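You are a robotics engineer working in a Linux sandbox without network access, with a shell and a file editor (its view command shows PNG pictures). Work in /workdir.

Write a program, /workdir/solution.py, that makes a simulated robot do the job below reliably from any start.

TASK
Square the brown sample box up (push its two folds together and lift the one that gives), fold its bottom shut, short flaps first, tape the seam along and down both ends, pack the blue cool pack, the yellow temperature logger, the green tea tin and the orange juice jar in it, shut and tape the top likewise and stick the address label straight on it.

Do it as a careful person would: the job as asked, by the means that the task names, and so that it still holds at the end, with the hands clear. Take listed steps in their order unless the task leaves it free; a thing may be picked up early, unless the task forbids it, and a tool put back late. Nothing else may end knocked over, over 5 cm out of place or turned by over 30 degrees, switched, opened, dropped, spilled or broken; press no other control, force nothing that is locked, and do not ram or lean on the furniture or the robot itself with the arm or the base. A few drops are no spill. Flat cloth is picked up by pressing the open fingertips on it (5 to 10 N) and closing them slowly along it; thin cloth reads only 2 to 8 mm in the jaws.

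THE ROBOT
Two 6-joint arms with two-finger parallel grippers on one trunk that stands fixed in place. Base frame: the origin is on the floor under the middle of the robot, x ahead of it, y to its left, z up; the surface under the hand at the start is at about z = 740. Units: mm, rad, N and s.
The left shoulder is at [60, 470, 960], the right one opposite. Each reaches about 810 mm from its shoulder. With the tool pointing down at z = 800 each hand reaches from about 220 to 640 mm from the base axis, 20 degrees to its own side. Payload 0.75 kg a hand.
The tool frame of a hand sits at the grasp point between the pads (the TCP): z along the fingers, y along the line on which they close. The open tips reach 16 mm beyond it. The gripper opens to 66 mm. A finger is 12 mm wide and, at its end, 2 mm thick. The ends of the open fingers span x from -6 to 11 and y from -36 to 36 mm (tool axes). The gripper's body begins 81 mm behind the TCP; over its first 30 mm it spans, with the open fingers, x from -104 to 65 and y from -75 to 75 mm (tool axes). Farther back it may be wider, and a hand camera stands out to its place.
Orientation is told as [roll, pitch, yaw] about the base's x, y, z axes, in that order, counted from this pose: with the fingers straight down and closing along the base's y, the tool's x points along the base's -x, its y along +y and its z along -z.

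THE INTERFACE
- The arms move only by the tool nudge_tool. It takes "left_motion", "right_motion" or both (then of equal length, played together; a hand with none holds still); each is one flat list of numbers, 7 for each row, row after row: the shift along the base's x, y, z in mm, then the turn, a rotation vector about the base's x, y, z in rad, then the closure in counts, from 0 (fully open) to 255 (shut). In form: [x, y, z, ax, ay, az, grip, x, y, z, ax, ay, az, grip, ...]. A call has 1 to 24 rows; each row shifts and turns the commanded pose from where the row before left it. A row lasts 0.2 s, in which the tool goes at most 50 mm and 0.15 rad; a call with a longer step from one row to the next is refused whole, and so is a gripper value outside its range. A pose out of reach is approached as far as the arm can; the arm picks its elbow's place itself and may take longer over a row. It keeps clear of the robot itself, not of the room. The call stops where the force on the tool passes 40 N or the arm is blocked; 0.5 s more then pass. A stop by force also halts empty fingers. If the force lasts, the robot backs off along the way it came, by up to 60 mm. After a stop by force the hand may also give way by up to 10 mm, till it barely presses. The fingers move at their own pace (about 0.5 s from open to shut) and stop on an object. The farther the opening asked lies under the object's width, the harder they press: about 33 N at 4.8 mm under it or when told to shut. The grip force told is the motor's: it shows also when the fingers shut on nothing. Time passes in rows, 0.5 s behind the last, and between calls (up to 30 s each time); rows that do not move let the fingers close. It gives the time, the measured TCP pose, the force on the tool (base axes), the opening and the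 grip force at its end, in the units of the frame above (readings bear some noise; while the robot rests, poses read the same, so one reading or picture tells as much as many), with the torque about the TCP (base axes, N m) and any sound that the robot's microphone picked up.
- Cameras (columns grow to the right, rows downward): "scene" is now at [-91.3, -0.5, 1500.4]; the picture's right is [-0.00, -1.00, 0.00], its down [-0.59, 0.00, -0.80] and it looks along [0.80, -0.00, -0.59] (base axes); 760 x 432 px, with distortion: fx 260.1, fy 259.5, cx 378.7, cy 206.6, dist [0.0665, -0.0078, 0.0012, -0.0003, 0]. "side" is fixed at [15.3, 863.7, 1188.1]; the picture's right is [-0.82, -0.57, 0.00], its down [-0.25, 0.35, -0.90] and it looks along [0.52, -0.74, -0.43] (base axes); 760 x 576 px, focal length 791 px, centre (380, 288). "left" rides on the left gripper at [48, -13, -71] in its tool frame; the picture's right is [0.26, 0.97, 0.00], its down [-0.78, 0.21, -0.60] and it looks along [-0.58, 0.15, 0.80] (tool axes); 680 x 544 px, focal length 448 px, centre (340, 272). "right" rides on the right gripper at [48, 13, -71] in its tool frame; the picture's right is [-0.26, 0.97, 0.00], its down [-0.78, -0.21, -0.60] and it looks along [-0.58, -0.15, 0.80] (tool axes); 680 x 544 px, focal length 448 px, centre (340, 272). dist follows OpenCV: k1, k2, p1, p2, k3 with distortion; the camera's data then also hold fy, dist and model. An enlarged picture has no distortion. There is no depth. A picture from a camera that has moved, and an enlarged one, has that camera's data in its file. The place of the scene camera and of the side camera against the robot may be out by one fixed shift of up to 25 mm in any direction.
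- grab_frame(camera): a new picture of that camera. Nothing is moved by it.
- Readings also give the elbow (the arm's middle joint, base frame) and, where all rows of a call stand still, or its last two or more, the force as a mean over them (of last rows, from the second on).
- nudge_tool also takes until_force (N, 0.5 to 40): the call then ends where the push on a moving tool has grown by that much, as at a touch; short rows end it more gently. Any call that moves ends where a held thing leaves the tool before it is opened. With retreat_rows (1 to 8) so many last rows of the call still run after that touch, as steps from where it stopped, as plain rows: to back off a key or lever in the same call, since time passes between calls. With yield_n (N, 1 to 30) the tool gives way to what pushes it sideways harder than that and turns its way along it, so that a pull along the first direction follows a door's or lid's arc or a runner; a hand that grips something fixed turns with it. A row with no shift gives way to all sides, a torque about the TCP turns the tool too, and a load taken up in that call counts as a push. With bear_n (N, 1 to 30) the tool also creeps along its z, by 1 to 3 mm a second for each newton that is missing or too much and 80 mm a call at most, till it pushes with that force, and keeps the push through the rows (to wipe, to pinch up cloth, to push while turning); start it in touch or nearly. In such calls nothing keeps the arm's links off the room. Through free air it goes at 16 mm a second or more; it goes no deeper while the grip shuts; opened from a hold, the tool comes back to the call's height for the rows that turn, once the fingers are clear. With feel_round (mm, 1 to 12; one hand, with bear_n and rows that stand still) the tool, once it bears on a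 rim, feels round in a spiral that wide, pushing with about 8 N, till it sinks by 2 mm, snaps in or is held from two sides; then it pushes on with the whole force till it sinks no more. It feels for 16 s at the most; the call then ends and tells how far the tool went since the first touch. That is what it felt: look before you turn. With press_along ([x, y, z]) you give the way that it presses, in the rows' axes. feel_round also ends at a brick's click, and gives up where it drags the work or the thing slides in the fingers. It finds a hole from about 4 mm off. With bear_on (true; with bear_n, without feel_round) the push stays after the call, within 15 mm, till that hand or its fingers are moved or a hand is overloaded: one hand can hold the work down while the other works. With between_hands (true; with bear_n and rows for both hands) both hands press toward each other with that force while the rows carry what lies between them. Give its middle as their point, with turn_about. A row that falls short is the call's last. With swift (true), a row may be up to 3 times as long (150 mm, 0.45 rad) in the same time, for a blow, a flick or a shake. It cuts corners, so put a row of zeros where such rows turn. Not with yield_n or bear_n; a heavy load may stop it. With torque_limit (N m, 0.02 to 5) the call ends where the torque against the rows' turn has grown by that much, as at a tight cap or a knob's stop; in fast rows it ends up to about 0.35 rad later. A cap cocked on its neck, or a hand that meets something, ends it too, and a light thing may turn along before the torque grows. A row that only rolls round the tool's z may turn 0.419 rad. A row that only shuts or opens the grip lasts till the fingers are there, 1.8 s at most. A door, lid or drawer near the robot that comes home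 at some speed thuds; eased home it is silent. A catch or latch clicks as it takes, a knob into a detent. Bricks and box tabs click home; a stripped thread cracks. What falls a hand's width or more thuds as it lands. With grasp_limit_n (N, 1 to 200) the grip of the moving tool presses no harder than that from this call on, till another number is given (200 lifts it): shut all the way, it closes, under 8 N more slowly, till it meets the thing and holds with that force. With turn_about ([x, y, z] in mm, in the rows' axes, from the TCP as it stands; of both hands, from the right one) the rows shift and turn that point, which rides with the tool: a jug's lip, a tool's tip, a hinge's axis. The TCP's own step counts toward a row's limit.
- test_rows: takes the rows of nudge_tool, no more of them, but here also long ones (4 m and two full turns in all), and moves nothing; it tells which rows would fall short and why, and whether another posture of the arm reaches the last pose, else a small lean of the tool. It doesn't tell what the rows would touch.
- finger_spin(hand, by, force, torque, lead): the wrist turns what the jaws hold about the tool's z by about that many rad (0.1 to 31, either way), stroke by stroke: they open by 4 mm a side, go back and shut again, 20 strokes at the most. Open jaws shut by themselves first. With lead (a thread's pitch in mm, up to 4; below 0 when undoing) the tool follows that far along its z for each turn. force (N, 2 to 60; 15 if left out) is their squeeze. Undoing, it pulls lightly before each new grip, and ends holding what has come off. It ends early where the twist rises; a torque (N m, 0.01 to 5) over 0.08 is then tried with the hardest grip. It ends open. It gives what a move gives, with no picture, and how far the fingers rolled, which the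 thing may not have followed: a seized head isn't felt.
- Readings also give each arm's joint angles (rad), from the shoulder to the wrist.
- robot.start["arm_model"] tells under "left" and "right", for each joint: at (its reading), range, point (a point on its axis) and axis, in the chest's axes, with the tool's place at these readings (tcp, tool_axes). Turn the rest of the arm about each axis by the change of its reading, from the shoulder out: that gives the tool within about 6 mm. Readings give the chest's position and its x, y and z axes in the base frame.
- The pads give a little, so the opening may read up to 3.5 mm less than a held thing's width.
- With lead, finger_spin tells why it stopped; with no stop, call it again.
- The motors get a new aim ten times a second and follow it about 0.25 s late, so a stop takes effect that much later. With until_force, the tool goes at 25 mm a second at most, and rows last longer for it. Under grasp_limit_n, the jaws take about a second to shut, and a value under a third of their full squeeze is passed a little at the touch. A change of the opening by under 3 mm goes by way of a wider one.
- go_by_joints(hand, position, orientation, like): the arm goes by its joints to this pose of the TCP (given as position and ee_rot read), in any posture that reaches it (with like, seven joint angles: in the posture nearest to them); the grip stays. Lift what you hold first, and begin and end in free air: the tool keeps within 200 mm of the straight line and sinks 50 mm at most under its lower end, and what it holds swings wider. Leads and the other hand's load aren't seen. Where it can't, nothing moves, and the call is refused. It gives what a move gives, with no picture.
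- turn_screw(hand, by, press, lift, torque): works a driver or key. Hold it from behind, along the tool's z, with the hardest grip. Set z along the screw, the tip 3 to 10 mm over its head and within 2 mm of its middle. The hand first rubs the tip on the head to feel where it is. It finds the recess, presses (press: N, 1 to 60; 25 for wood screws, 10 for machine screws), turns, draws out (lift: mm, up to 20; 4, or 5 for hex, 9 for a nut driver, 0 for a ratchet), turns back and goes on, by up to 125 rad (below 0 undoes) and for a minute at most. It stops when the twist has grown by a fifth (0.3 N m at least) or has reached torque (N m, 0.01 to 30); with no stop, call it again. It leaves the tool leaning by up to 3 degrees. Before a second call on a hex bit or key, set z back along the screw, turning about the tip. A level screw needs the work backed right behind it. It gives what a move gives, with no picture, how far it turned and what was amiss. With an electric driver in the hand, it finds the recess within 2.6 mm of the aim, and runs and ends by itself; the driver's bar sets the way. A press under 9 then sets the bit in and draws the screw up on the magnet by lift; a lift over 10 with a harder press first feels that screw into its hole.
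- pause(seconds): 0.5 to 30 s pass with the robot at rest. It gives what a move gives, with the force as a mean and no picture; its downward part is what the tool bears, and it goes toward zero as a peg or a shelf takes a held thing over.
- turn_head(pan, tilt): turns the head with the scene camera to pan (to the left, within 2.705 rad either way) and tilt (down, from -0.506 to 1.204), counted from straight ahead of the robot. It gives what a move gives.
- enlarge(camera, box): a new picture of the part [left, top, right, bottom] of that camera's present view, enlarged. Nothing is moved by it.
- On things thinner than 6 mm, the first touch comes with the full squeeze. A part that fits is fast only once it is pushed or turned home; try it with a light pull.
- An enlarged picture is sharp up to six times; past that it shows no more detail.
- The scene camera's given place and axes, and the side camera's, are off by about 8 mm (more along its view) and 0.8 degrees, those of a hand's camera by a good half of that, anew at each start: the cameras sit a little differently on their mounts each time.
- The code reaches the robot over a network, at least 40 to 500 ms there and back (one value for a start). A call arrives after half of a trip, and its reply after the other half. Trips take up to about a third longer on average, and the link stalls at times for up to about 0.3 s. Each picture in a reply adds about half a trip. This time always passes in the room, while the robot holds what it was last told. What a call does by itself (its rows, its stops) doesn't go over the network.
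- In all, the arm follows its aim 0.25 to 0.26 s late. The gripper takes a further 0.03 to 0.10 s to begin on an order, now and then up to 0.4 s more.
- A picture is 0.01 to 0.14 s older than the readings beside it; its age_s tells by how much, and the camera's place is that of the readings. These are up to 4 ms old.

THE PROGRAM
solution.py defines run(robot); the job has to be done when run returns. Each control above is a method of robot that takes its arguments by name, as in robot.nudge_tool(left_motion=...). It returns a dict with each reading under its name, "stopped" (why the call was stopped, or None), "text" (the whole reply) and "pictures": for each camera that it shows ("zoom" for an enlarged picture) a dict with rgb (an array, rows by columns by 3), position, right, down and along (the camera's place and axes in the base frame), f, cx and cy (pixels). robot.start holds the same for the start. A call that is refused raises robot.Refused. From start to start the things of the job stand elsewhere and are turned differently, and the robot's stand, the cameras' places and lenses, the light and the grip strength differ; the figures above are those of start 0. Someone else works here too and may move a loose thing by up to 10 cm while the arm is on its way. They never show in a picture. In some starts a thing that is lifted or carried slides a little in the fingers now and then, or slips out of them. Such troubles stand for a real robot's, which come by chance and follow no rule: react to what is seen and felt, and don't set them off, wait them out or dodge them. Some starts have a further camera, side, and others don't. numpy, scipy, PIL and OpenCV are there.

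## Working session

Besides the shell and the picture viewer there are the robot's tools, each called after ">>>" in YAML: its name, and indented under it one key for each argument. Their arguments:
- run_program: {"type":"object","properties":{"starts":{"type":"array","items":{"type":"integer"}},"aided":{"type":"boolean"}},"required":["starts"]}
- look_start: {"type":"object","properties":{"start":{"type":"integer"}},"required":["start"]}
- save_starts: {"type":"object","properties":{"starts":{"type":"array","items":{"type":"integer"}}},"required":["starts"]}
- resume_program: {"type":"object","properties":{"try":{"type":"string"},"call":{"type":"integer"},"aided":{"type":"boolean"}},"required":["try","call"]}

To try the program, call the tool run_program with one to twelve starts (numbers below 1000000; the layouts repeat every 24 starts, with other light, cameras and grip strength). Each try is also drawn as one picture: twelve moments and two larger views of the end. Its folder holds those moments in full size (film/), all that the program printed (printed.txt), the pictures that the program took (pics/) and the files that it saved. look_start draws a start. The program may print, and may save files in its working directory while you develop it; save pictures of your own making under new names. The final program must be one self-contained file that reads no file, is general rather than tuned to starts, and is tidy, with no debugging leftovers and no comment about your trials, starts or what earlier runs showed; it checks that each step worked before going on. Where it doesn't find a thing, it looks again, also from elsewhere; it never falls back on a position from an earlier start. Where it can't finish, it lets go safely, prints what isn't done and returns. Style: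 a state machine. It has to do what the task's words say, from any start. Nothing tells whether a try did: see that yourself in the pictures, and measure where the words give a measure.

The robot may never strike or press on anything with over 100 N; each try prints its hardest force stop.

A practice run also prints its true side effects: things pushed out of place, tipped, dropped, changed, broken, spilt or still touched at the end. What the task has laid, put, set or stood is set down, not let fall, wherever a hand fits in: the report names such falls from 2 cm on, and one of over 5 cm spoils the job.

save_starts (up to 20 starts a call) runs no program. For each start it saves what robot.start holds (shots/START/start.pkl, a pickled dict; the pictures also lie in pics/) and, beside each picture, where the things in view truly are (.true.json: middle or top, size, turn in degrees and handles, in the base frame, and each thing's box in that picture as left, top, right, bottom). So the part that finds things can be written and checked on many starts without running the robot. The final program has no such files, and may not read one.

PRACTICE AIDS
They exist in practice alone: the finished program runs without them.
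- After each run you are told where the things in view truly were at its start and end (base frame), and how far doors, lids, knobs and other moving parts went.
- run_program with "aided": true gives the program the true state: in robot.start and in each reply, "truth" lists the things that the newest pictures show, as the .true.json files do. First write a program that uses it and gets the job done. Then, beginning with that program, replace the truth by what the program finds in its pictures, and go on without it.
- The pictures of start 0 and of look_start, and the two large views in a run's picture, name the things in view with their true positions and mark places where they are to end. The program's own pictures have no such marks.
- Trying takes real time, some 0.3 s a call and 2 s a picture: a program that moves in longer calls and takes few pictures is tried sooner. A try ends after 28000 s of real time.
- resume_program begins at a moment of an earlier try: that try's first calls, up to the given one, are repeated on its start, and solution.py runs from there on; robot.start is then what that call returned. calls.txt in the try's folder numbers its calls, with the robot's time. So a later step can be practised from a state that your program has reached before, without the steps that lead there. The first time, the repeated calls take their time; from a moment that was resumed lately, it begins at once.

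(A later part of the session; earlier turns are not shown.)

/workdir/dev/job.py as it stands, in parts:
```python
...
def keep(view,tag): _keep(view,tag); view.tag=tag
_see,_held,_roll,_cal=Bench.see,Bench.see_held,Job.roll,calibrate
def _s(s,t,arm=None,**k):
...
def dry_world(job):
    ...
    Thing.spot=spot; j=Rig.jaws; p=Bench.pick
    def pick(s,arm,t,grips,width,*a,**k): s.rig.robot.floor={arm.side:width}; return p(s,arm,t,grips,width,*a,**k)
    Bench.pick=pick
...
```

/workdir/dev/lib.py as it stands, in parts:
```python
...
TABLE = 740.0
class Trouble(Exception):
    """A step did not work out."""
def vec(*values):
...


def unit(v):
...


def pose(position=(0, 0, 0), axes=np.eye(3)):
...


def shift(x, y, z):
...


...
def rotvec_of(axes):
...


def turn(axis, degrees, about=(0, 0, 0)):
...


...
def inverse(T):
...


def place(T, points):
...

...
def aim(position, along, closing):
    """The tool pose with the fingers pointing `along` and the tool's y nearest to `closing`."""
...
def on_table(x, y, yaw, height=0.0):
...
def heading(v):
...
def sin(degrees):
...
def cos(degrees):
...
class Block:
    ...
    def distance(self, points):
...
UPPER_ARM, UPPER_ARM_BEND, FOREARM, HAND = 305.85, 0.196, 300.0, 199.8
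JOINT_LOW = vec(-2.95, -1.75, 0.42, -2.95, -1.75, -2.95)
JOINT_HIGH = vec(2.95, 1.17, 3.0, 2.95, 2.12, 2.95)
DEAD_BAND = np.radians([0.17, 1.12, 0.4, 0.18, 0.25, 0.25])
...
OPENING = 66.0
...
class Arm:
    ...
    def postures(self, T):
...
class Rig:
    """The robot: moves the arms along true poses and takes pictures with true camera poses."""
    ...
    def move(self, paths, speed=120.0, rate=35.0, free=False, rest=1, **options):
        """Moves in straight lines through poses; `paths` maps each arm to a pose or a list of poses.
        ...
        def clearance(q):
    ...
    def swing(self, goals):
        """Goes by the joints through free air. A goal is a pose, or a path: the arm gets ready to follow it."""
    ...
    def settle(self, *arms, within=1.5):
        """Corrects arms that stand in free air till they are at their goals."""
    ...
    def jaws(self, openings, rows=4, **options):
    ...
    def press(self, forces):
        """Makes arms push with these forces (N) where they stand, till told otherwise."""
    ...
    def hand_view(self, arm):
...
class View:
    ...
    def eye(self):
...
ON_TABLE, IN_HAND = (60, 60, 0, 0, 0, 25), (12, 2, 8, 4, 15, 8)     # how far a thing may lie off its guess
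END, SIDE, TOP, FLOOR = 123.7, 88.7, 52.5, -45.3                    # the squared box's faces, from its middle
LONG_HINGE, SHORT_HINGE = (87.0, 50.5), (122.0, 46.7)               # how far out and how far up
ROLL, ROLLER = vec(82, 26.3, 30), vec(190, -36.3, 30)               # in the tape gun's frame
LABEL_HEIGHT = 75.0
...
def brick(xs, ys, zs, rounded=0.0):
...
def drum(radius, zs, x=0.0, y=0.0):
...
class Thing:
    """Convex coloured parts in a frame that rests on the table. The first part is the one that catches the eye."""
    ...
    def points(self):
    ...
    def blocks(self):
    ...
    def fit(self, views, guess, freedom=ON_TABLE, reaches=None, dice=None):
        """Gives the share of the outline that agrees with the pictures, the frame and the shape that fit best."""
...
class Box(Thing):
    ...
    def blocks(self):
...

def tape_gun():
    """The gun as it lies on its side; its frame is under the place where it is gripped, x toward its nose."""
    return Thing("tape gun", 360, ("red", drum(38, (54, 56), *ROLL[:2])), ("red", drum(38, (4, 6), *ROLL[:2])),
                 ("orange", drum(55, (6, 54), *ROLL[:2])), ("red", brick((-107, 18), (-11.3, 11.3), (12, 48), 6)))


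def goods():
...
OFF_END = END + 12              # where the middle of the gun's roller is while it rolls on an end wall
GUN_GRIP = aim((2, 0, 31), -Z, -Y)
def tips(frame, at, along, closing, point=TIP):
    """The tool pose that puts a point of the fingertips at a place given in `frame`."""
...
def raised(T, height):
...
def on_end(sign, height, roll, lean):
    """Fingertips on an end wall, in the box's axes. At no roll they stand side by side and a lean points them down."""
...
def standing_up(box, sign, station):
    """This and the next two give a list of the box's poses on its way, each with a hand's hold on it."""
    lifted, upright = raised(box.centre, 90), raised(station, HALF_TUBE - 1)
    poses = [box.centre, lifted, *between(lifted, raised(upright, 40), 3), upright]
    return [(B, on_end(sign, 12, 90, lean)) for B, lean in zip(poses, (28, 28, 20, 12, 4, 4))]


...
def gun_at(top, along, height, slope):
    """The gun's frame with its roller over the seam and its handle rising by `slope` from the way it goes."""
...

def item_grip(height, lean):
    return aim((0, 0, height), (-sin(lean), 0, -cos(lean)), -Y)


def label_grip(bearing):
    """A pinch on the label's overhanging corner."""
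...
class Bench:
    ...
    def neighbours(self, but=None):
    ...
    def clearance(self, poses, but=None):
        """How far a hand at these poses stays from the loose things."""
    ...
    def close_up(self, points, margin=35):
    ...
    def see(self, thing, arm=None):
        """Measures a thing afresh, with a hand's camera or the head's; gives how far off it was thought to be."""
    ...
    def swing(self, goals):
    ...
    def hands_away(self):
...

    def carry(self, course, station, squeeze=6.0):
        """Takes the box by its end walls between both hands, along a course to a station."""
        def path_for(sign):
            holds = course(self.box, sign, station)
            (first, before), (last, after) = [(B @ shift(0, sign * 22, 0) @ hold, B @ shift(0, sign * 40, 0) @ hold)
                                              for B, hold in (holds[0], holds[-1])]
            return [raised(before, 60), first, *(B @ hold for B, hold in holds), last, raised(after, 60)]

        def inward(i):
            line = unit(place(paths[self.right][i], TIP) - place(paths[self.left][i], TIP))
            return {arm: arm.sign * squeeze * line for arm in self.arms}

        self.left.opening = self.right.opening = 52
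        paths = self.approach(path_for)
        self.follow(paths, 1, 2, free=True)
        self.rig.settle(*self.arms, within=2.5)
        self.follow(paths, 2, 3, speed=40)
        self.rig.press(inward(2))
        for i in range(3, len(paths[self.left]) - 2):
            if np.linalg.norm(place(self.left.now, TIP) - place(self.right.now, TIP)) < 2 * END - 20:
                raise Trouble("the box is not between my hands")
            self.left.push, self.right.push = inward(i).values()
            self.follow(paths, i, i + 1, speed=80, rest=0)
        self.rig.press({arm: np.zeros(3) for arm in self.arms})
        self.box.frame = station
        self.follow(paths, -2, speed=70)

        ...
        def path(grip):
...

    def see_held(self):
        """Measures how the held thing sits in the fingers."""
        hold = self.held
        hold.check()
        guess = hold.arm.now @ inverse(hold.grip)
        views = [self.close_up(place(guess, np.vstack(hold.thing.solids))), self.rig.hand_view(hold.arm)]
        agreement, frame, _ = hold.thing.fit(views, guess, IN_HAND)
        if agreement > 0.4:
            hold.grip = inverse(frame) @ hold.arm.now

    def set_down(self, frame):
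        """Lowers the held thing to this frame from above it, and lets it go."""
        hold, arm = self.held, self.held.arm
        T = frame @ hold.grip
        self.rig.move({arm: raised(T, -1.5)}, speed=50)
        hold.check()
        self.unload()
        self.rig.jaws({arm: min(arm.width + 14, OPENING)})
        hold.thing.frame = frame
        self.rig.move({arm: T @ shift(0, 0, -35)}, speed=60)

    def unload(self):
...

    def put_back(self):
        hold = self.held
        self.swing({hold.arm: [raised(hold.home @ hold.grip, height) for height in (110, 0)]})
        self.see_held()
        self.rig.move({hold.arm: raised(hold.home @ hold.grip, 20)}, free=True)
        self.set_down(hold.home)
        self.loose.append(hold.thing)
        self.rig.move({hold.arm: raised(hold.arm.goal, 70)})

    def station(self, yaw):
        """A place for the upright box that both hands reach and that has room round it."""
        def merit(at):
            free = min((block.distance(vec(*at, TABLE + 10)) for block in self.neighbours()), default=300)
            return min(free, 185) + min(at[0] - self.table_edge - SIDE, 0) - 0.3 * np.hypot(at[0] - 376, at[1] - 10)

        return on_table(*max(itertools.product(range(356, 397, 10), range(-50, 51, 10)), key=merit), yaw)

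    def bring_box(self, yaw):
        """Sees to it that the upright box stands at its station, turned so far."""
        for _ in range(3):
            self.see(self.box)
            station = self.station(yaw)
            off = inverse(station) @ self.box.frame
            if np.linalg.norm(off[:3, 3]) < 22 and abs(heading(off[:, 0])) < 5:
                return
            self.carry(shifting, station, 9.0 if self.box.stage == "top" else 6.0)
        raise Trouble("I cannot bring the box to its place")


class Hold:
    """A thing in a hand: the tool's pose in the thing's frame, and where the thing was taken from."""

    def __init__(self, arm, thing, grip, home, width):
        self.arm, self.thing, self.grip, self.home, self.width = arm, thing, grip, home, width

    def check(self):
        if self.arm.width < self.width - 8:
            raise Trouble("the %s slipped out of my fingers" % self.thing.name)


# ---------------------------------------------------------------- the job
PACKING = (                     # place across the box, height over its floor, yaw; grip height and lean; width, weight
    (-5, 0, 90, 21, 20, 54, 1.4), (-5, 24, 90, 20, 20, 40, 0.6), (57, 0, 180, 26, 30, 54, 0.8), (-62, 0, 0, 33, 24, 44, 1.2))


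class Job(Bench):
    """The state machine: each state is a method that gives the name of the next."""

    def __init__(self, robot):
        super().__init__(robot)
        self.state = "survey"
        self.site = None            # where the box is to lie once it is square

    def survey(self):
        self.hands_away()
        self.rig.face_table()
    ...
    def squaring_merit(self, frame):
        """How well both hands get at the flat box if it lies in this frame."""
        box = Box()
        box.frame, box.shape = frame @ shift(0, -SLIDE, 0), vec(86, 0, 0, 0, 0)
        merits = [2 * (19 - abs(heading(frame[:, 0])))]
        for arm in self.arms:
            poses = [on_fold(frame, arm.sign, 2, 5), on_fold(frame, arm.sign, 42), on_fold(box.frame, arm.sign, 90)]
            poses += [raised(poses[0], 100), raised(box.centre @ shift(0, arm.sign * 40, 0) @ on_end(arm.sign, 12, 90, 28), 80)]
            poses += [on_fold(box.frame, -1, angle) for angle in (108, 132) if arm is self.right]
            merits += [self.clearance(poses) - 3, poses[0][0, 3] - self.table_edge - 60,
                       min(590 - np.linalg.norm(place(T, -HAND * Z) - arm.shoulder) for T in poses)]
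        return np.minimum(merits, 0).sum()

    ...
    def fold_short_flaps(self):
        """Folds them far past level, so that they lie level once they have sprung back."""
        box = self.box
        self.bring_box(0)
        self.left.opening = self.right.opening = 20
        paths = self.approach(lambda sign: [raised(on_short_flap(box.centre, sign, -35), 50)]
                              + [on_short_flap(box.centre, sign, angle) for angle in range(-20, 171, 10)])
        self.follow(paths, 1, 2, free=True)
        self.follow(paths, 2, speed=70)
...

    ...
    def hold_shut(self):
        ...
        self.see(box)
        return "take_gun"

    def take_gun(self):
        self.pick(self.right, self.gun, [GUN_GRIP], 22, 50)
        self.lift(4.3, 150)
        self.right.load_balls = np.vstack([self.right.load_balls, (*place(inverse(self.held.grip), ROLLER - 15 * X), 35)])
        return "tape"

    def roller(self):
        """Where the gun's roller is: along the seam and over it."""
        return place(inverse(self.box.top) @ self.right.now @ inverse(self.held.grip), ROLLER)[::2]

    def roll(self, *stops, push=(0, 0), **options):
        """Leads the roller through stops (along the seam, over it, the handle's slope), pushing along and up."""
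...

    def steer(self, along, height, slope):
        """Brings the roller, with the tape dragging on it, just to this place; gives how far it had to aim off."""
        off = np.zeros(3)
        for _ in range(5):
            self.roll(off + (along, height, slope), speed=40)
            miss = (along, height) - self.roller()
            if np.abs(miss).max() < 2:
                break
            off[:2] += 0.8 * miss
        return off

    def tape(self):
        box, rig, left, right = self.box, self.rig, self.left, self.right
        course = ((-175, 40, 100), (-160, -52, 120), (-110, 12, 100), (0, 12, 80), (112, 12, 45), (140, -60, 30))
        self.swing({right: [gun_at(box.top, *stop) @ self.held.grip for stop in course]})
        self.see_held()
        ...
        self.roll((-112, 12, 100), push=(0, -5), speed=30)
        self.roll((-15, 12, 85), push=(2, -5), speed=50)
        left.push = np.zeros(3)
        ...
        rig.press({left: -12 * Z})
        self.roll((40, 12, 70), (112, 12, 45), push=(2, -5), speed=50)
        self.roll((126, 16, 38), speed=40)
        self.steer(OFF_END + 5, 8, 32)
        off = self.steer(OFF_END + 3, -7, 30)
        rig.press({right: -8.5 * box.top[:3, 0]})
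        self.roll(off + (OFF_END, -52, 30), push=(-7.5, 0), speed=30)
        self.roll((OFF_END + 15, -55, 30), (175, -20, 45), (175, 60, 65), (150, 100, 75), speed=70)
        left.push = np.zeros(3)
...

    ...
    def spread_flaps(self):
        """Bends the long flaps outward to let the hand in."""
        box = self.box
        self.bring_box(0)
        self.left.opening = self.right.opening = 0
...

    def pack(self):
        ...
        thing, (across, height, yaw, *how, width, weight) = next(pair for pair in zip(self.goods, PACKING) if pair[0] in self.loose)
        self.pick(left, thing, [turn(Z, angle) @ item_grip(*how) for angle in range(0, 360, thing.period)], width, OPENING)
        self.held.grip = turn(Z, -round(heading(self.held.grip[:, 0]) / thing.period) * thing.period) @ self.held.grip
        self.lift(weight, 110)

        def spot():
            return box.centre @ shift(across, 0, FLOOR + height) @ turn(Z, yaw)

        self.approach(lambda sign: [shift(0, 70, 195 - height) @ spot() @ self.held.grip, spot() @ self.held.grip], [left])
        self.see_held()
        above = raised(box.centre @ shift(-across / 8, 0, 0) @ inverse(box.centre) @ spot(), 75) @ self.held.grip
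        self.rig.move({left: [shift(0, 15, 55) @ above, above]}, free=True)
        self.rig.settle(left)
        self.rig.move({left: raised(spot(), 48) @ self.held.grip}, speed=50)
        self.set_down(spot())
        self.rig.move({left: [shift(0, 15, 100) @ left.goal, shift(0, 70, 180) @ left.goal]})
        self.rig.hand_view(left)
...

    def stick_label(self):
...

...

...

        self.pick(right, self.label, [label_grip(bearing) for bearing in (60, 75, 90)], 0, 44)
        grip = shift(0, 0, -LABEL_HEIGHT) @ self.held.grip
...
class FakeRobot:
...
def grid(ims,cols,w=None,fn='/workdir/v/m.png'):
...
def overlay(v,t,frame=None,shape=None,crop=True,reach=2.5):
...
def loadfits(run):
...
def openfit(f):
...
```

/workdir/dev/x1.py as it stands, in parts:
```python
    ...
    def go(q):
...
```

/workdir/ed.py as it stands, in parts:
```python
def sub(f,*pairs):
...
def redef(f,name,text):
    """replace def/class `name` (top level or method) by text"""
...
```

```bash
cd /workdir && python3 - <<'E'
import sys; sys.path.insert(0,'dev')
from lib import *
np.set_printoptions(precision=3)
print(np.array(FakeRobot().start['arm_model']['right']['range']).T)
E
grep -h "see box" runs/045_start0/notes.txt | tail -5 | cut -c1-150; grep -h "see box" runs/045_start3/notes.txt | tail -5 | cut -c1-150; ./gp 045_9 160 180 | cut -c1-200
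```

```text
[[-3.054 -1.815  0.     0.035 -3.054 -1.833 -3.054]
 [ 3.054  1.222  0.     3.107  3.054  2.199  3.054]]
  47 see box q 0.95 moved 1.3 [487.9 140.2] -9.4 [2. 0. 0. 0. 0.] br[-4.7 85.7 -0.4] 
  50 see box q 0.98 moved 0.3 [487.9 140. ] -9.5 [2. 0. 0. 0. 0.] br[-4.7 85.9 -0.3] ba[  5.3 -83.8   0. ] le[  2.3 121.4  -0.1] bw=178 lw=2
  65 see box q 0.85 moved 15.1 [469.4  16.4] -7.5 [91.5  0.   0.   0.   0. ] br[-86.7  -2.    0.8] ba[86.3  2.1  0.4] le[  0.3 122.3   0.2] ri[   0.3 
  71 see box q 0.87 moved 0.2 [469.3  16.2] -7.5 [91.6  0.   0.   0.   0. ] br[-86.7  -1.9   0.7] ba[86.3  2.2  0.3] le[  0.3 122.4   0.1] ri[   0.3 -
  55 see box q 0.90 moved 4.2 [343.  136.9] 6.2 [2. 0. 0. 0. 0.] br[-4.7 85.2 -1.1] ba[  5.3 -84.6   0.1] le[  2.3 120.5  -0.9] bw=178 lw=2
  60 see box q 0.97 moved 1.0 [343.7 136. ] 6.0 [2. 0. 0. 0. 0.] br[-4.7 86.1 -0.5] ba[  5.3 -83.7  -0. ] le[  2.3 121.4  -0.2] bw=178 lw=2
  75 see box q 0.87 moved 15.2 [359.4  12.4] 7.4 [91.8  0.   0.   0.   0. ] br[-86.7  -2.7   0.2] ba[86.3  2.4  0.5] le[  0.3 121.3   0.4] ri[   0.3 -
  78 see box q 0.86 moved 0.1 [359.5  12.2] 7.3 [91.9  0.   0.   0.   0. ] br[-86.7  -2.6   0.2] ba[86.3  2.5  0.6] le[  0.3 121.4   0.5] ri[   0.3 -1
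  89 see box q 0.53 moved 86.7 [459.2  43.5] -6.8 [91.6  0.   0.   0.   0. ] br[47.5 -1.4 37.7] le[ 47.3 117.4 -49.3] ri[  48.5 -127.2  -49.3] btf=1 f
160 handle off [-7.5 -0.6  3.5] pitch -0.4 yaw 0.3 tilt 89 roller read [-133.8   -0.6  -60.4] true [-138.2    1.3  -54.5] F [-6.  -6.6 -7.7] w 21.7 
161 handle off [-7.3 -1.3  3.6] pitch -0.5 yaw 1.9 tilt 89 roller read [-127.5   -1.3  -56.4] true [-136.3    0.3  -54.5] F [-10.4  -5.2  -7.3] w 21.7 rip
162 handle off [-6.7 -3.4  3.4] pitch -0.2 yaw 4.2 tilt 89 roller read [-122.2   -3.1   -5.4] true [-136.7   -0.8   -7.6] F [-6.2 -0.  -8.9] w 22.4 rip
163 handle off [-7.3 -1.1  3.9] pitch -0.7 yaw 1.9 tilt 90 roller read [-111.4   -0.2   14.4] true [-119.2    0.8   19.3] F [-4.5 -8.4 -5.3] w 21.7 
164 handle off [-7.   0.2  2.7] pitch -0.6 yaw 0.9 tilt 90 roller read [-110.1    0.4    3.7] true [-115.     0.8    9.4] F [-0.5  1.   3.9] w 21.7 rip
165 handle off [-7.5  0.1  2.3] pitch -0.3 yaw 0.6 tilt 89 roller read [-3.6  1.5  2.4] true [-5.9  2.3  9.8] F [-1.6 -6.5  0.1] w 21.7 rip, rip, rip
166 handle off [-7.4  0.6  2.2] pitch -0.3 yaw 0.7 tilt 89 roller read [-1.5  2.2  2.6] true [-4.5  3.   9.8] F [-0.6 -6.4 -0.9] w 21.7 
167 handle off [-7.4  1.5  2.5] pitch -0.5 yaw -0.3 tilt 89 roller read [-1.7  3.   2.6] true [-1.7  3.1 10.1] F [-0.8 -4.9 -0.8] w 21.7 
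168 handle off [-7.4  0.9  2.8] pitch -0.9 yaw 0.4 tilt 89 roller read [-1.2  3.4  2.6] true [-3.4  2.4  9.8] F [-0.3 -4.  -1.2] w 21.7 
169 handle off [-7.6  0.9  2.7] pitch -0.9 yaw 0.2 tilt 89 roller read [-1.3  3.7  2.4] true [-2.8  2.4  9.9] F [-0.5 -4.4 -1.4] w 21.7 
171 handle off [-6.9  0.8 -0.1] pitch 0.2 yaw 1.0 tilt 89 roller read [135.3   5.2 -13. ] true [135.6   5.7  -4.9] F [-2.   5.3 -3.3] w 21.7 rip
172 handle off [-6.7  2.5  0.1] pitch 0.4 yaw 0.1 tilt 90 roller read [132.6   1.    9. ] true [136.1   2.9  15.4] F [-5.9  6.  -4.1] w 21.7 
173 handle off [-6.3  2.1 -0.1] pitch 0.2 yaw 0.2 tilt 91 roller read [147.8   0.3   0.1] true [151.3   0.9   6. ] F [-7.3  6.4 -2.9] w 21.7 
174 handle off [-6.9  2.1  0.1] pitch 0.1 yaw 0.1 tilt 90 roller read [142.1  -1.3   3. ] true [146.5  -0.9   8.8] F [ 8.  -8.1 -6.7] w 21.7 
175 handle off [-6.2  2.4  0.3] pitch 0.0 yaw 0.1 tilt 90 roller read [141.4  -0.6   6.1] true [145.1  -0.4  11.8] F [ 1.2 -0.4 -7.9] w 21.7 
176 handle off [-6.5  2.1 -0.3] pitch 0.2 yaw 0.0 tilt 91 roller read [144.6   2.  -14.1] true [148.9   2.4  -8.7] F [-0.7 -0.4 -0.9] w 21.7 
177 handle off [-6.1  2.   0. ] pitch -0.1 yaw 0.4 tilt 90 roller read [140.5  -0.1 -12.6] true [143.7  -0.4  -6.5] F [ 6.  -6.1 -8.1] w 21.7 
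178 handle off [-7.1  1.6 -0. ] pitch 0.5 yaw 0.4 tilt 90 roller read [138.    1.6 -11. ] true [142.4   3.5  -4.7] F [ 1.4 -0.8 -8.5] w 21.7 
179 handle off [-6.8  2.3 -0.4] pitch 0.3 yaw -0.0 tilt 90 roller read [140.8   0.1  -6.3] true [145.5   0.8  -0.9] F [ 0.4 -1.7 -8.3] w 21.7 
180 handle off [-6.5  2.3 -0.5] pitch 0.6 yaw 0.0 tilt 90 roller read [118.9  -4.4   5.4] true [123.7  -2.6  10.5] F [ 1.8 -2.1 -8.1] w 21.7 
```

```bash
cd /workdir && python3 - <<'E'
from ed import *
sub(20,"JOINT_LOW = vec(-2.95, -1.75, 0.42, -2.95, -1.75, -2.95)","JOINT_LOW = vec(-3.0, -1.75, 0.42, -3.0, -1.75, -3.0)",
 "JOINT_HIGH = vec(2.95, 1.17, 3.0, 2.95, 2.12, 2.95)","JOINT_HIGH = vec(3.0, 1.19, 3.0, 3.0, 2.12, 3.0)")
sub(50,"vec(190, -36.3, 30)               #","vec(182.5, -36.3, 30)             #")
redef(50,'tape_gun','''
def tape_gun():
    """The gun as it lies on its side; its frame is under the place where it is gripped, x toward its nose."""
    return Thing("tape gun", 360, ("red", drum(37, (54, 56), *ROLL[:2])), ("red", drum(37, (4, 6), *ROLL[:2])),
                 ("orange", drum(54, (5, 55), *ROLL[:2])), ("red", brick((-108, 16), (-10.6, 10.6), (12, 47), 6)))
''')
E
./b dev/job.py; cat > /tmp/a.py <<'E'
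import sys,pickle; sys.path.insert(0,'/workdir/dev')
from lib import *
ims=[]
for f in loadfits('045_9'):
    if f['name']=='tape gun' and f['n'] in(154,189):
        t,vs=openfit(f)
        for pv in (0,12,25):
            g=f['guess']@turn(Y,pv,(2,0,31))
            r=t.fit(vs[:1],g,(4,2,3,1,10,2)); T=inverse(f['guess'])@r[1]; print(f['n'],pv,round(r[0],2),place(T,(2,0,31))-(2,0,31),np.degrees(rotvec_of(T[:3,:3])),place(T,ROLLER)-ROLLER)
            if pv==(0 if f['n']==154 else 25): ims+=[overlay(vs[0],t,r[1]),overlay(vs[1],t,r[1])]
grid(ims,4,400)
E
python3 /tmp/a.py
```

```text
154 0 0.54 [-4.5  0.9 -0.2] [-0.4  0.6  0.9] [-3.9  3.8 -2. ]
154 12 0.52 [-6.8  0.2 -0.1] [-0.2  0.6  0.7] [-6.4  2.4 -1.8]
154 25 0.09 [-5.9 -0.1  0.8] [ 0.1 13.5  0.5] [-10.8   1.4 -41.4]
189 0 0.93 [10.4 -2.1 -3. ] [ 0.2 22.9  0.1] [ -4.2  -1.8 -73.3]
189 12 0.94 [ 7.6 -1.3 -0.5] [ 0.2 23.1 -0.1] [ -7.3  -1.6 -71.4]
189 25 0.94 [ 3.9 -0.2  3. ] [ 0.1 23.4 -0.4] [-11.6  -1.3 -68.6]
```

View /workdir/v/m.png

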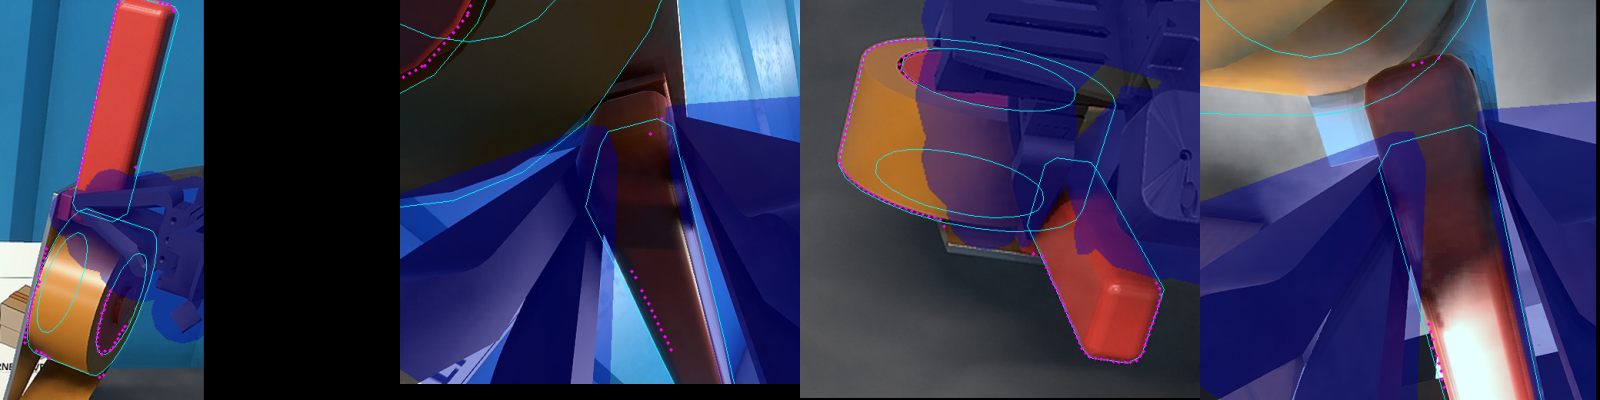

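```bash
cd /workdir && python3 - <<'E'
from ed import *
sub(55,"on_end(sign, 12, 90, lean)","on_end(sign, 0, 90, lean)",
"def item_grip(height, lean):",'''def on_edge(T):
    """The way up with the gun: it is rolled on edge at once, because it swivels in the fingers while it hangs flat."""
    return [raised(T @ turn(X, roll), height) for roll, height in ((14, 16), (40, 70), (80, 150))]


def straight_up(T):
    return [raised(T, 110)]


def item_grip(height, lean):''')
sub(60,"on_end(arm.sign, 12, 90, 28)","on_end(arm.sign, 0, 90, 28)",
"def carry(self, course, station, squeeze=6.0):","def carry(self, course, station):","arm.sign * squeeze * line","arm.sign * 8.5 * line",
"self.left.opening = self.right.opening = 52","self.left.opening = self.right.opening = 24",
'self.carry(shifting, station, 9.0 if self.box.stage == "top" else 6.0)','self.carry(shifting, station)')
redef(60,'pick','''
    def pick(self, arm, thing, seats, grips, width, opening, way_up=straight_up, then=()):
        """Grips a thing on the table. Of the ways it may be seated in the grips, the handiest is taken."""
        def path(frame, seat, grip):
            T = frame @ seat @ grip
            return [raised(T @ shift(20, 0, -70), 30), T @ shift(0, 0, -40), T, *way_up(T), *then]

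        def handiest(frame):
            rated = []
            for seat, grip in itertools.product(seats, grips):
                poses = path(frame, seat, grip)
                ease = arm.ease(poses)[0]
                rated.append((min(300 * ease, self.clearance(poses[1:3], thing), 12) + ease - 100 * (1 - seat[2, 2]), seat, grip))
            return max(rated, key=lambda option: option[0])

        self.see(thing)
        for _ in range(4):
            merit, seat, grip = handiest(thing.frame)
            if merit < 2 and thing in self.goods[:2]:
                self.draw_aside(arm, thing, lambda frame: handiest(frame)[0])
                merit, seat, grip = handiest(thing.frame)
            arm.opening, frame = opening, thing.frame
            self.swing({arm: path(frame, seat, grip)})
            if self.see(thing, arm) < 12:
                break
        else:
            raise Trouble("the %s does not stay where I saw it" % thing.name)
        frame = thing.frame @ turn(Z, round(heading((inverse(thing.frame) @ frame)[:, 0]) / thing.period) * thing.period)
        _, before, there = path(frame, seat, grip)[:3]
        self.rig.move({arm: before}, free=True)
        self.rig.settle(arm, within=2.5)
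        self.rig.move({arm: there}, speed=60)
        self.rig.jaws({arm: 0}, 5)
        if abs(arm.width - width) > 5:
            self.rig.jaws({arm: opening})
            raise Trouble("I did not get hold of the " + thing.name)
        self.held = Hold(arm, thing, inverse(frame @ seat) @ arm.now, [there, *way_up(there)], width)
        self.loose.remove(thing)

    def draw_aside(self, arm, thing, merit):
        """Slides a flat thing that is hard to get at to a better place, with the fingertips on top of it."""
        def room_round(way):
            return min(block.distance(thing.points() + way).min() for block in self.neighbours(thing) + self.box.blocks())

        ways = [length * vec(cos(angle), sin(angle), 0) for length in (40, 80) for angle in range(0, 360, 30)]
        ways = [way for way in ways if min(room_round(way / 2), room_round(way)) > min(room_round(0) - 2, 12)
                and (thing.points() + way)[:, 0].min() > self.table_edge]
        if not ways:
            return
        way = max(ways, key=lambda way: merit(pose(way) @ thing.frame) - np.linalg.norm(way) / 100)
        top = vec(*thing.frame[:2, 3], thing.points()[:, 2].max() + 3)
        outward = unit((top - arm.shoulder) * (1, 1, 0))
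        T = tips(pose(top), (0, 0, 0), outward - Z, np.cross(Z, outward))
        arm.opening = 22
        self.swing({arm: [raised(T, 90), T, pose(way) @ T]})
        self.rig.move({arm: T}, speed=70)
        self.rig.press({arm: -4 * Z})
        self.rig.move({arm: pose(way) @ T}, speed=40)
        arm.push = np.zeros(3)
        self.rig.move({arm: raised(arm.goal, 90)})
        thing.frame = pose(way) @ thing.frame
        self.see(thing)
''')
redef(60,'lift','''
    def lift(self, weight):
        hold = self.held
        balls = [(*place(inverse(hold.grip), part.mean(0)), np.ptp(part, axis=0).max() / 2) for part in hold.thing.solids]
        hold.arm.load, hold.arm.load_balls = (weight, np.mean(balls, axis=0)[:3]), np.array(balls)
        self.rig.move({hold.arm: hold.way[1:]}, speed=80, rate=25)
        hold.check()
''')
redef(60,'see_held','''
    def see_held(self):
        """Measures how the held thing sits in the fingers, in which it may have slid or swivelled."""
        hold, arm = self.held, self.held.arm
        hold.check()
        guesses = [arm.now @ turn(Y, swivel) @ inverse(hold.grip) for swivel in (0, -20, 20)]
        views = [self.close_up(place(guesses[0], np.vstack(hold.thing.solids)))]
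        if hold.thing is self.gun:
            freedom = (4, 1, 2, 0, 10, 0)
        else:
            freedom, views = IN_HAND, views + [self.rig.hand_view(arm)]
        fits = [hold.thing.fit(views, guess, freedom) for guess in guesses]
        agreement, frame, _ = max(fits, key=lambda fit: fit[0] + 0.1 * (fit is fits[0]))
        if agreement > 0.4:
            hold.grip = inverse(frame) @ arm.now
''')
redef(60,'set_down','''
    def set_down(self, T):
        """Lowers the hand with the held thing to this pose, and lets the thing go."""
        hold, arm = self.held, self.held.arm
        self.rig.move({arm: raised(T, -1.5)}, speed=50, rate=25)
        hold.check()
        self.unload()
        self.rig.jaws({arm: min(arm.width + 14, OPENING)})
        self.rig.move({arm: T @ shift(0, 0, -35)}, speed=60)
''')
redef(60,'put_back','''
    def put_back(self):
        """Takes the held thing back the way it came."""
        hold = self.held
        self.swing({hold.arm: hold.way[::-1]})
        self.rig.move({hold.arm: hold.way[:0:-1]}, speed=80, rate=25)
        self.set_down(hold.way[0])
        self.loose.append(hold.thing)
        self.rig.move({hold.arm: raised(hold.arm.goal, 70)})
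''')
redef(60,'station','''
    def station(self, yaw):
        """A place for the upright box that both hands reach and that has room round it."""
        def merit(at):
            free = min((block.distance(vec(*at, TABLE + 10)) for block in self.neighbours()), default=300)
            return min(free, 185) + min(at[0] - self.table_edge - SIDE, 0) - 0.3 * np.linalg.norm(at - best)

        packing = self.box.stage == "top" and self.goods[-1] in self.loose
        best = vec(366, 40) if packing else vec(376, 10)
        return on_table(*max(itertools.product(range(356, 397, 10), range(-50, 51, 10)), key=merit), yaw)
''')
redef(60,'bring_box','''
    def bring_box(self, yaw, slack=22):
        """Sees to it that the upright box stands at its station, turned so far."""
        for _ in range(4):
            self.see(self.box)
            station = self.station(yaw)
            off = inverse(station) @ self.box.frame
            if np.linalg.norm(off[:3, 3]) < slack and abs(heading(off[:, 0])) < 5:
                return
            self.carry(shifting, station)
        raise Trouble("I cannot bring the box to its place")
''')
redef(60,'Hold','''
class Hold:
    """A thing in a hand: the tool's pose in the thing's frame, and the hand's way up from where it took the thing."""

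    def __init__(self, arm, thing, grip, way, width):
        self.arm, self.thing, self.grip, self.way, self.width = arm, thing, grip, way, width

    def check(self):
        if self.arm.width < self.width - 8:
            raise Trouble("the %s slipped out of my fingers" % self.thing.name)
''')
redef(60,'take_gun','''
    def take_gun(self):
        course = [gun_at(self.box.top, *stop) @ GUN_GRIP for stop in TAPING_COURSE]
        seats = [turn(X, lean, GUN_GRIP[:3, 3]) for lean in range(0, 19, 2)]
        self.pick(self.right, self.gun, seats, [GUN_GRIP], 22, 50, on_edge, course)
        self.lift(4.3)
        self.right.load_balls = np.vstack([self.right.load_balls, (*place(inverse(self.held.grip), ROLLER - 15 * X), 35)])
        return "tape"
''')
redef(60,'steer','''
    def steer(self, along, height, slope):
        """Brings the roller, with the tape dragging on it, just to this place; gives where it had to aim."""
        stop = vec(along, height, slope)
        for _ in range(5):
            self.roll(stop, speed=40)
            miss = (along, height) - self.roller()
            if abs(miss[0]) < 4 and abs(miss[1]) < 2.5:
                break
            stop[:2] += 0.9 * miss
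        return stop
''')
sub(60,'''        course = ((-175, 40, 100), (-160, -52, 120), (-110, 12, 100), (0, 12, 80), (112, 12, 45), (140, -60, 30))
''','',"for stop in course]})","for stop in TAPING_COURSE]})",
"self.roll((-15, 12, 85), push=(2, -5), speed=50)","self.roll((-15, 12, 85), push=(1, -5), speed=50)",
'''        self.roll((40, 12, 70), (112, 12, 45), push=(2, -5), speed=50)
        self.roll((126, 16, 38), speed=40)
        self.steer(OFF_END + 5, 8, 32)
        off = self.steer(OFF_END + 3, -7, 30)
        rig.press({right: -8.5 * box.top[:3, 0]})
        self.roll(off + (OFF_END, -52, 30), push=(-7.5, 0), speed=30)
''','''        self.roll((40, 12, 65), (100, 12, 38), push=(0, -5), speed=50)
        level = self.roller()[1] - 10                # the box's top, as the roller feels it
        self.roll((END - 2, level + 18, 32), push=(0, -5), speed=40)
        self.roll((OFF_END + 6, level + 8, 30), speed=40)
        stop = self.steer(OFF_END + 1, level - 10, 30)
        self.roll(stop - (4, 0, 0), speed=30)
        rig.press({right: -8 * box.top[:3, 0]})
        self.roll(stop - (3, 44, 0), push=(-7.5, 0), speed=30)
''',
'''        self.pick(left, thing, [turn(Z, angle) @ item_grip(*how) for angle in range(0, 360, thing.period)], width, OPENING)
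        self.held.grip = turn(Z, -round(heading(self.held.grip[:, 0]) / thing.period) * thing.period) @ self.held.grip
        self.lift(weight, 110)

        def spot():
            return box.centre @ shift(across, 0, FLOOR + height) @ turn(Z, yaw)

''','''
        def spot():
            return box.centre @ shift(across, 0, FLOOR + height) @ turn(Z, yaw)

        if left.ease([raised(spot(), over) @ item_grip(*how) for over in (130, -5)])[0] < 0.1:
            self.bring_box(0, 15)
            self.hands_away()
        self.pick(left, thing, [turn(Z, angle) for angle in range(0, 360, thing.period)], [item_grip(*how)], width, OPENING)
        self.lift(weight)
''',
"        self.set_down(spot())\n","        self.set_down(spot() @ self.held.grip)\n",
'''"""Bends the long flaps outward to let the hand in."""
        box = self.box
        self.bring_box(0)''','''"""Bends the long flaps outward to let the hand in."""
        box = self.box
        self.bring_box(0, 60)''',
'''once they have sprung back."""
        box = self.box
        self.bring_box(0)''','''once they have sprung back."""
        box = self.box
        self.bring_box(0, 40)''',
"(57, 0, 180, 26, 30, 54, 0.8)","(57, 0, 165, 26, 30, 54, 0.8)",
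"self.pick(right, self.label, [label_grip(bearing)","self.pick(right, self.label, [np.eye(4)], [label_grip(bearing)",
"\n\nclass Job(Bench):","TAPING_COURSE = ((-175, 40, 100), (-160, -52, 120), (-110, 12, 100), (0, 12, 80), (100, 12, 38), (140, -60, 30))\n\n\nclass Job(Bench):")
E
./b dev/job.py && time ./dryall
```

```text
0 jumps 2 ended in take_gun bottom call 92 DRY FAIL ValueError('The truth value of an array with more than one element is ambiguous. Use a.any() or a.all()') [('main', 1892), ('take_gun', 1611), ('pick', 1882), ('pick', 1305), ('swing', 1238), ('swing', 439), ('straighten_through', 445), ('_p', 1804), ('play', 360), ('_logged', 1769), ('call', 343), ('nudge_tool', 25)]
1 jumps 2 ended in take_gun bottom call 96 DRY FAIL ValueError('The truth value of an array with more than one element is ambiguous. Use a.any() or a.all()') [('main', 1892), ('take_gun', 1611), ('pick', 1882), ('pick', 1305), ('swing', 1238), ('swing', 439), ('straighten_through', 445), ('_p', 1804), ('play', 360), ('_logged', 1769), ('call', 343), ('nudge_tool', 25)]
2 jumps 2 ended in take_gun bottom call 92 DRY FAIL ValueError('The truth value of an array with more than one element is ambiguous. Use a.any() or a.all()') [('main', 1892), ('take_gun', 1611), ('pick', 1882), ('pick', 1305), ('swing', 1238), ('swing', 439), ('straighten_through', 445), ('_p', 1804), ('play', 360), ('_logged', 1769), ('call', 343), ('nudge_tool', 25)]
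3 jumps 2 ended in take_gun bottom call 92 DRY FAIL ValueError('The truth value of an array with more than one element is ambiguous. Use a.any() or a.all()') [('main', 1892), ('take_gun', 1611), ('pick', 1882), ('pick', 1305), ('swing', 1238), ('swing', 439), ('straighten_through', 445), ('_p', 1804), ('play', 360), ('_logged', 1769), ('call', 343), ('nudge_tool', 25)]
4 jumps 2 ended in take_gun bottom call 92 DRY FAIL ValueError('The truth value of an array with more than one element is ambiguous. Use a.any() or a.all()') [('main', 1892), ('take_gun', 1611), ('pick', 1882), ('pick', 1305), ('swing', 1238), ('swing', 439), ('straighten_through', 445), ('_p', 1804), ('play', 360), ('_logged', 1769), ('call', 343), ('nudge_tool', 25)]
5 jumps 2 ended in take_gun bottom call 90 DRY FAIL ValueError('The truth value of an array with more than one element is ambiguous. Use a.any() or a.all()') [('main', 1892), ('take_gun', 1611), ('pick', 1882), ('pick', 1305), ('swing', 1238), ('swing', 439), ('straighten_through', 445), ('_p', 1804), ('play', 360), ('_logged', 1769), ('call', 343), ('nudge_tool', 25)]
6 jumps 2 ended in take_gun bottom call 84 DRY FAIL Trouble('the right arm does not reach') [('main', 1892), ('take_gun', 1611), ('pick', 1882), ('pick', 1305), ('swing', 1238), ('swing', 432)] [(np.float64(-0.1), array([ 0.2, 0.5, 1.6, -3.1, -1.1, -0.1]), array([ 0. , 0.6, 1.6, -1.4, -1.5, 0.2]), array([ 1.6, 0.6, 1.6, 0.8, -0.8, -1.7]))]
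7 jumps 2 ended in take_gun bottom call 92 DRY FAIL ValueError('The truth value of an array with more than one element is ambiguous. Use a.any() or a.all()') [('main', 1892), ('take_gun', 1611), ('pick', 1882), ('pick', 1305), ('swing', 1238), ('swing', 439), ('straighten_through', 445), ('_p', 1804), ('play', 360), ('_logged', 1769), ('call', 343), ('nudge_tool', 25)]
8 jumps 2 ended in take_gun bottom call 92 DRY FAIL ValueError('The truth value of an array with more than one element is ambiguous. Use a.any() or a.all()') [('main', 1892), ('take_gun', 1611), ('pick', 1882), ('pick', 1305), ('swing', 1238), ('swing', 439), ('straighten_through', 445), ('_p', 1804), ('play', 360), ('_logged', 1769), ('call', 343), ('nudge_tool', 25)]
9 jumps 2 ended in take_gun bottom call 96 DRY FAIL ValueError('The truth value of an array with more than one element is ambiguous. Use a.any() or a.all()') [('main', 1892), ('take_gun', 1611), ('pick', 1882), ('pick', 1305), ('swing', 1238), ('swing', 439), ('straighten_through', 445), ('_p', 1804), ('play', 360), ('_logged', 1769), ('call', 343), ('nudge_tool', 25)]
10 jumps 2 ended in take_gun bottom call 92 DRY FAIL ValueError('The truth value of an array with more than one element is ambiguous. Use a.any() or a.all()') [('main', 1892), ('take_gun', 1611), ('pick', 1882), ('pick', 1305), ('swing', 1238), ('swing', 439), ('straighten_through', 445), ('_p', 1804), ('play', 360), ('_logged', 1769), ('call', 343), ('nudge_tool', 25)]
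11 jumps 2 ended in take_gun bottom call 92 DRY FAIL ValueError('The truth value of an array with more than one element is ambiguous. Use a.any() or a.all()') [('main', 1892), ('take_gun', 1611), ('pick', 1882), ('pick', 1305), ('swing', 1238), ('swing', 439), ('straighten_through', 445), ('_p', 1804), ('play', 360), ('_logged', 1769), ('call', 343), ('nudge_tool', 25)]
12 jumps 2 ended in take_gun bottom call 92 DRY FAIL ValueError('The truth value of an array with more than one element is ambiguous. Use a.any() or a.all()') [('main', 1892), ('take_gun', 1611), ('pick', 1882), ('pick', 1305), ('swing', 1238), ('swing', 439), ('straighten_through', 445), ('_p', 1804), ('play', 360), ('_logged', 1769), ('call', 343), ('nudge_tool', 25)]
13 jumps 2 ended in take_gun bottom call 84 DRY FAIL ValueError('The truth value of an array with more than one element is ambiguous. Use a.any() or a.all()') [('main', 1892), ('take_gun', 1611), ('pick', 1882), ('pick', 1305), ('swing', 1238), ('swing', 439), ('straighten_through', 445), ('_p', 1804), ('play', 360), ('_logged', 1769), ('call', 343), ('nudge_tool', 25)]
14 jumps 2 ended in take_gun bottom call 96 DRY FAIL ValueError('The truth value of an array with more than one element is ambiguous. Use a.any() or a.all()') [('main', 1892), ('take_gun', 1611), ('pick', 1882), ('pick', 1305), ('swing', 1238), ('swing', 439), ('straighten_through', 445), ('_p', 1804), ('play', 360), ('_logged', 1769), ('call', 343), ('nudge_tool', 25)]
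15 jumps 2 ended in take_gun bottom call 92 DRY FAIL ValueError('The truth value of an array with more than one element is ambiguous. Use a.any() or a.all()') [('main', 1892), ('take_gun', 1611), ('pick', 1882), ('pick', 1305), ('swing', 1238), ('swing', 439), ('straighten_through', 445), ('_p', 1804), ('play', 360), ('_logged', 1769), ('call', 343), ('nudge_tool', 25)]
16 jumps 2 ended in take_gun bottom call 92 DRY FAIL Trouble('the right arm does not reach') [('main', 1892), ('take_gun', 1611), ('pick', 1882), ('pick', 1305), ('swing', 1238), ('swing', 432)] [(np.float64(-0.02), array([ 0.4, 0.5, 1.5, -3. , -1.1, -0. ]), array([ 0.2, 0.6, 1.7, -1.2, -1.5, 0.2]), array([ 1.6, 0.6, 1.6, 0.9, -0.9, -1.7]))]
17 jumps 2 ended in take_gun bottom call 92 DRY FAIL ValueError('The truth value of an array with more than one element is ambiguous. Use a.any() or a.all()') [('main', 1892), ('take_gun', 1611), ('pick', 1882), ('pick', 1305), ('swing', 1238), ('swing', 439), ('straighten_through', 445), ('_p', 1804), ('play', 360), ('_logged', 1769), ('call', 343), ('nudge_tool', 25)]
18 jumps 2 ended in take_gun bottom call 92 DRY FAIL ValueError('The truth value of an array with more than one element is ambiguous. Use a.any() or a.all()') [('main', 1892), ('take_gun', 1611), ('pick', 1882), ('pick', 1305), ('swing', 1238), ('swing', 439), ('straighten_through', 445), ('_p', 1804), ('play', 360), ('_logged', 1769), ('call', 343), ('nudge_tool', 25)]
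19 jumps 3 ended in take_gun bottom call 98 DRY FAIL ValueError('The truth value of an array with more than one element is ambiguous. Use a.any() or a.all()') [('main', 1892), ('take_gun', 1611), ('pick', 1882), ('pick', 1305), ('swing', 1238), ('swing', 439), ('straighten_through', 445), ('_p', 1804), ('play', 360), ('_logged', 1769), ('call', 343), ('nudge_tool', 25)]
20 jumps 2 ended in take_gun bottom call 96 DRY FAIL ValueError('The truth value of an array with more than one element is ambiguous. Use a.any() or a.all()') [('main', 1892), ('take_gun', 1611), ('pick', 1882), ('pick', 1305), ('swing', 1238), ('swing', 439), ('straighten_through', 445), ('_p', 1804), ('play', 360), ('_logged', 1769), ('call', 343), ('nudge_tool', 25)]
21 jumps 2 ended in take_gun bottom call 98 DRY FAIL ValueError('The truth value of an array with more than one element is ambiguous. Use a.any() or a.all()') [('main', 1892), ('take_gun', 1611), ('pick', 1882), ('pick', 1305), ('swing', 1238), ('swing', 439), ('straighten_through', 445), ('_p', 1804), ('play', 360), ('_logged', 1769), ('call', 343), ('nudge_tool', 25)]
22 jumps 2 ended in take_gun bottom call 92 DRY FAIL Trouble('the right arm does not reach') [('main', 1892), ('take_gun', 1611), ('pick', 1882), ('pick', 1305), ('swing', 1238), ('swing', 432)] [(np.float64(-0.02), array([ 0.4, 0.4, 1.6, -3. , -1.1, -0. ]), array([ 0.2, 0.6, 1.7, -1.3, -1.5, 0.1]), array([ 1.6, 0.6, 1.6, 0.9, -0.9, -1.7]))]
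23 jumps 2 ended in take_gun bottom call 84 DRY FAIL ValueError('The truth value of an array with more than one element is ambiguous. Use a.any() or a.all()') [('main', 1892), ('take_gun', 1611), ('pick', 1882), ('pick', 1305), ('swing', 1238), ('swing', 439), ('straighten_through', 445), ('_p', 1804), ('play', 360), ('_logged', 1769), ('call', 343), ('nudge_tool', 25)]
real	0m53.019s
user	1m38.910s
sys	0m3.792s
```

```bash
cd /workdir && sed -i 's/def pick(s,arm,t,grips,width,\*a,\*\*k): s.rig.robot.floor={arm.side:width}; return p(s,arm,t,grips,width,\*a,\*\*k)/def pick(s,arm,t,seats,grips,width,*a,**k): s.rig.robot.floor={arm.side:width}; return p(s,arm,t,seats,grips,width,*a,**k)/' dev/job.py && cat > /tmp/a.py <<'E'
import sys,pickle; sys.path.insert(0,'/workdir/dev')
from lib import *
np.set_printoptions(precision=2)
rig=Rig(FakeRobot()); R=rig.right
F=on_table(489,-385,15)
for lean in(0,8,16):
    T=F@turn(X,lean,GUN_GRIP[:3,3])@GUN_GRIP
    P=[raised(T @ shift(20, 0, -70), 30), T @ shift(0, 0, -40), T, *on_edge(T)]
    print(lean,[round(R.ease(P[:k])[0],2) for k in range(1,7)]); print(np.array([R.postures(t)[1] for t in P]))
E
python3 /tmp/a.py
```

```text
0 [np.float64(-0.08), np.float64(-0.08), np.float64(-0.08), np.float64(-0.08), np.float64(-0.08), np.float64(-0.08)]
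[[ 0.2   0.47  1.55 -3.14 -1.12 -0.06]
 [ 0.2   0.52  1.7  -3.14 -0.92 -0.07]
 [ 0.2   0.6   1.71 -3.14 -0.83 -0.07]
 [ 0.09  0.59  1.68 -2.84 -0.93 -0.36]
 [-0.08  0.62  1.58 -2.46 -1.29 -0.66]
 [-0.21  0.77  1.44 -2.01 -1.83 -0.74]]
8 [np.float64(0.05), np.float64(0.05), np.float64(0.05), np.float64(0.05), np.float64(0.05), np.float64(0.05)]
[[ 0.12  0.48  1.53 -2.99 -1.15 -0.21]
 [ 0.12  0.53  1.69 -2.97 -0.95 -0.24]
 [ 0.13  0.61  1.7  -2.96 -0.86 -0.25]
 [ 0.03  0.62  1.66 -2.69 -1.   -0.5 ]
 [-0.12  0.68  1.55 -2.37 -1.39 -0.72]
 [-0.22  0.83  1.42 -1.92 -1.91 -0.75]]
16 [np.float64(0.16), np.float64(0.16), np.float64(0.16), np.float64(0.16), np.float64(0.16), np.float64(0.1)]
[[ 0.04  0.52  1.51 -2.85 -1.2  -0.34]
 [ 0.05  0.56  1.66 -2.82 -1.01 -0.4 ]
 [ 0.07  0.63  1.68 -2.79 -0.91 -0.42]
 [-0.02  0.67  1.63 -2.57 -1.08 -0.62]
 [-0.16  0.74  1.51 -2.28 -1.48 -0.78]
 [-0.22  0.89  1.41 -1.83 -1.99 -0.76]]
```

```bash
cd /workdir && python3 - <<'E'
from ed import *
sub(55,"    return [raised(T @ turn(X, roll), height) for roll, height in ((14, 16), (40, 70), (80, 150))]",
"""    return [raised(turn(Z, yaw, T[:3, 3]) @ T @ turn(X, roll), height)
            for roll, yaw, height in ((12, 0, 16), (36, -4, 70), (68, -22, 150))]""")
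E
sed -i 's/cut -c1-330/cut -c1-250/; s/| sort -n/| sort -n | grep -v "dry ok" | head -${N:-8}/' dryall; ./b dev/job.py && time ./dryall
```

```text
4 jumps 6 ended in stick_label top call 408 DRY FAIL Trouble('the right arm does not reach') [('main', 1893), ('stick_label', 1745), ('move', 391)] [(np.float64(-0.09), array([ 1. , 0.2, 2.1, -2.9, 0.1, -1.8]), array([ 1. , 0.3, 2.1, -3.1, 0.2, -1.6]), array([ 1. , 0.4, 2.1, -3.1, 0.3
6 jumps 6 ended in pack top call 205 DRY FAIL Trouble('the left arm does not reach') [('main', 1893), ('pack', 1716), ('pick', 1883), ('pick', 1306), ('swing', 1239), ('swing', 432)] [(np.float64(-0.01), array([ 0.1, 1.1, 0.5, -2.8, -1.6, 1.5]), array([ 0.1, 1.2, 0.6, -2.8, -1.4,
11 jumps 6 ended in stick_label top call 400 DRY FAIL Trouble('the right arm does not reach') [('main', 1893), ('stick_label', 1745), ('move', 391)] [(np.float64(-0.09), array([ 1. , 0.2, 2.1, -2.9, 0.1, -1.8]), array([ 1. , 0.3, 2.1, -3.1, 0.2, -1.6]), array([ 1. , 0.4, 2.1, -3.1, 0.3
21 jumps 2 ended in return_gun bottom call 136 DRY FAIL Trouble('the right arm does not reach') [('main', 1893), ('return_gun', 1670), ('put_back', 1389), ('move', 391)] [(np.float64(-0.01), array([ 0.4, 0.1, 2.5, -2.9, -0.5, 0.7]), array([ 0.4, -0.1, 2.4, -3. , -0.7, 0.7]), array([ 0.4, -0.
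real	2m21.315s
user	4m31.315s
sys	0m7.660s
```

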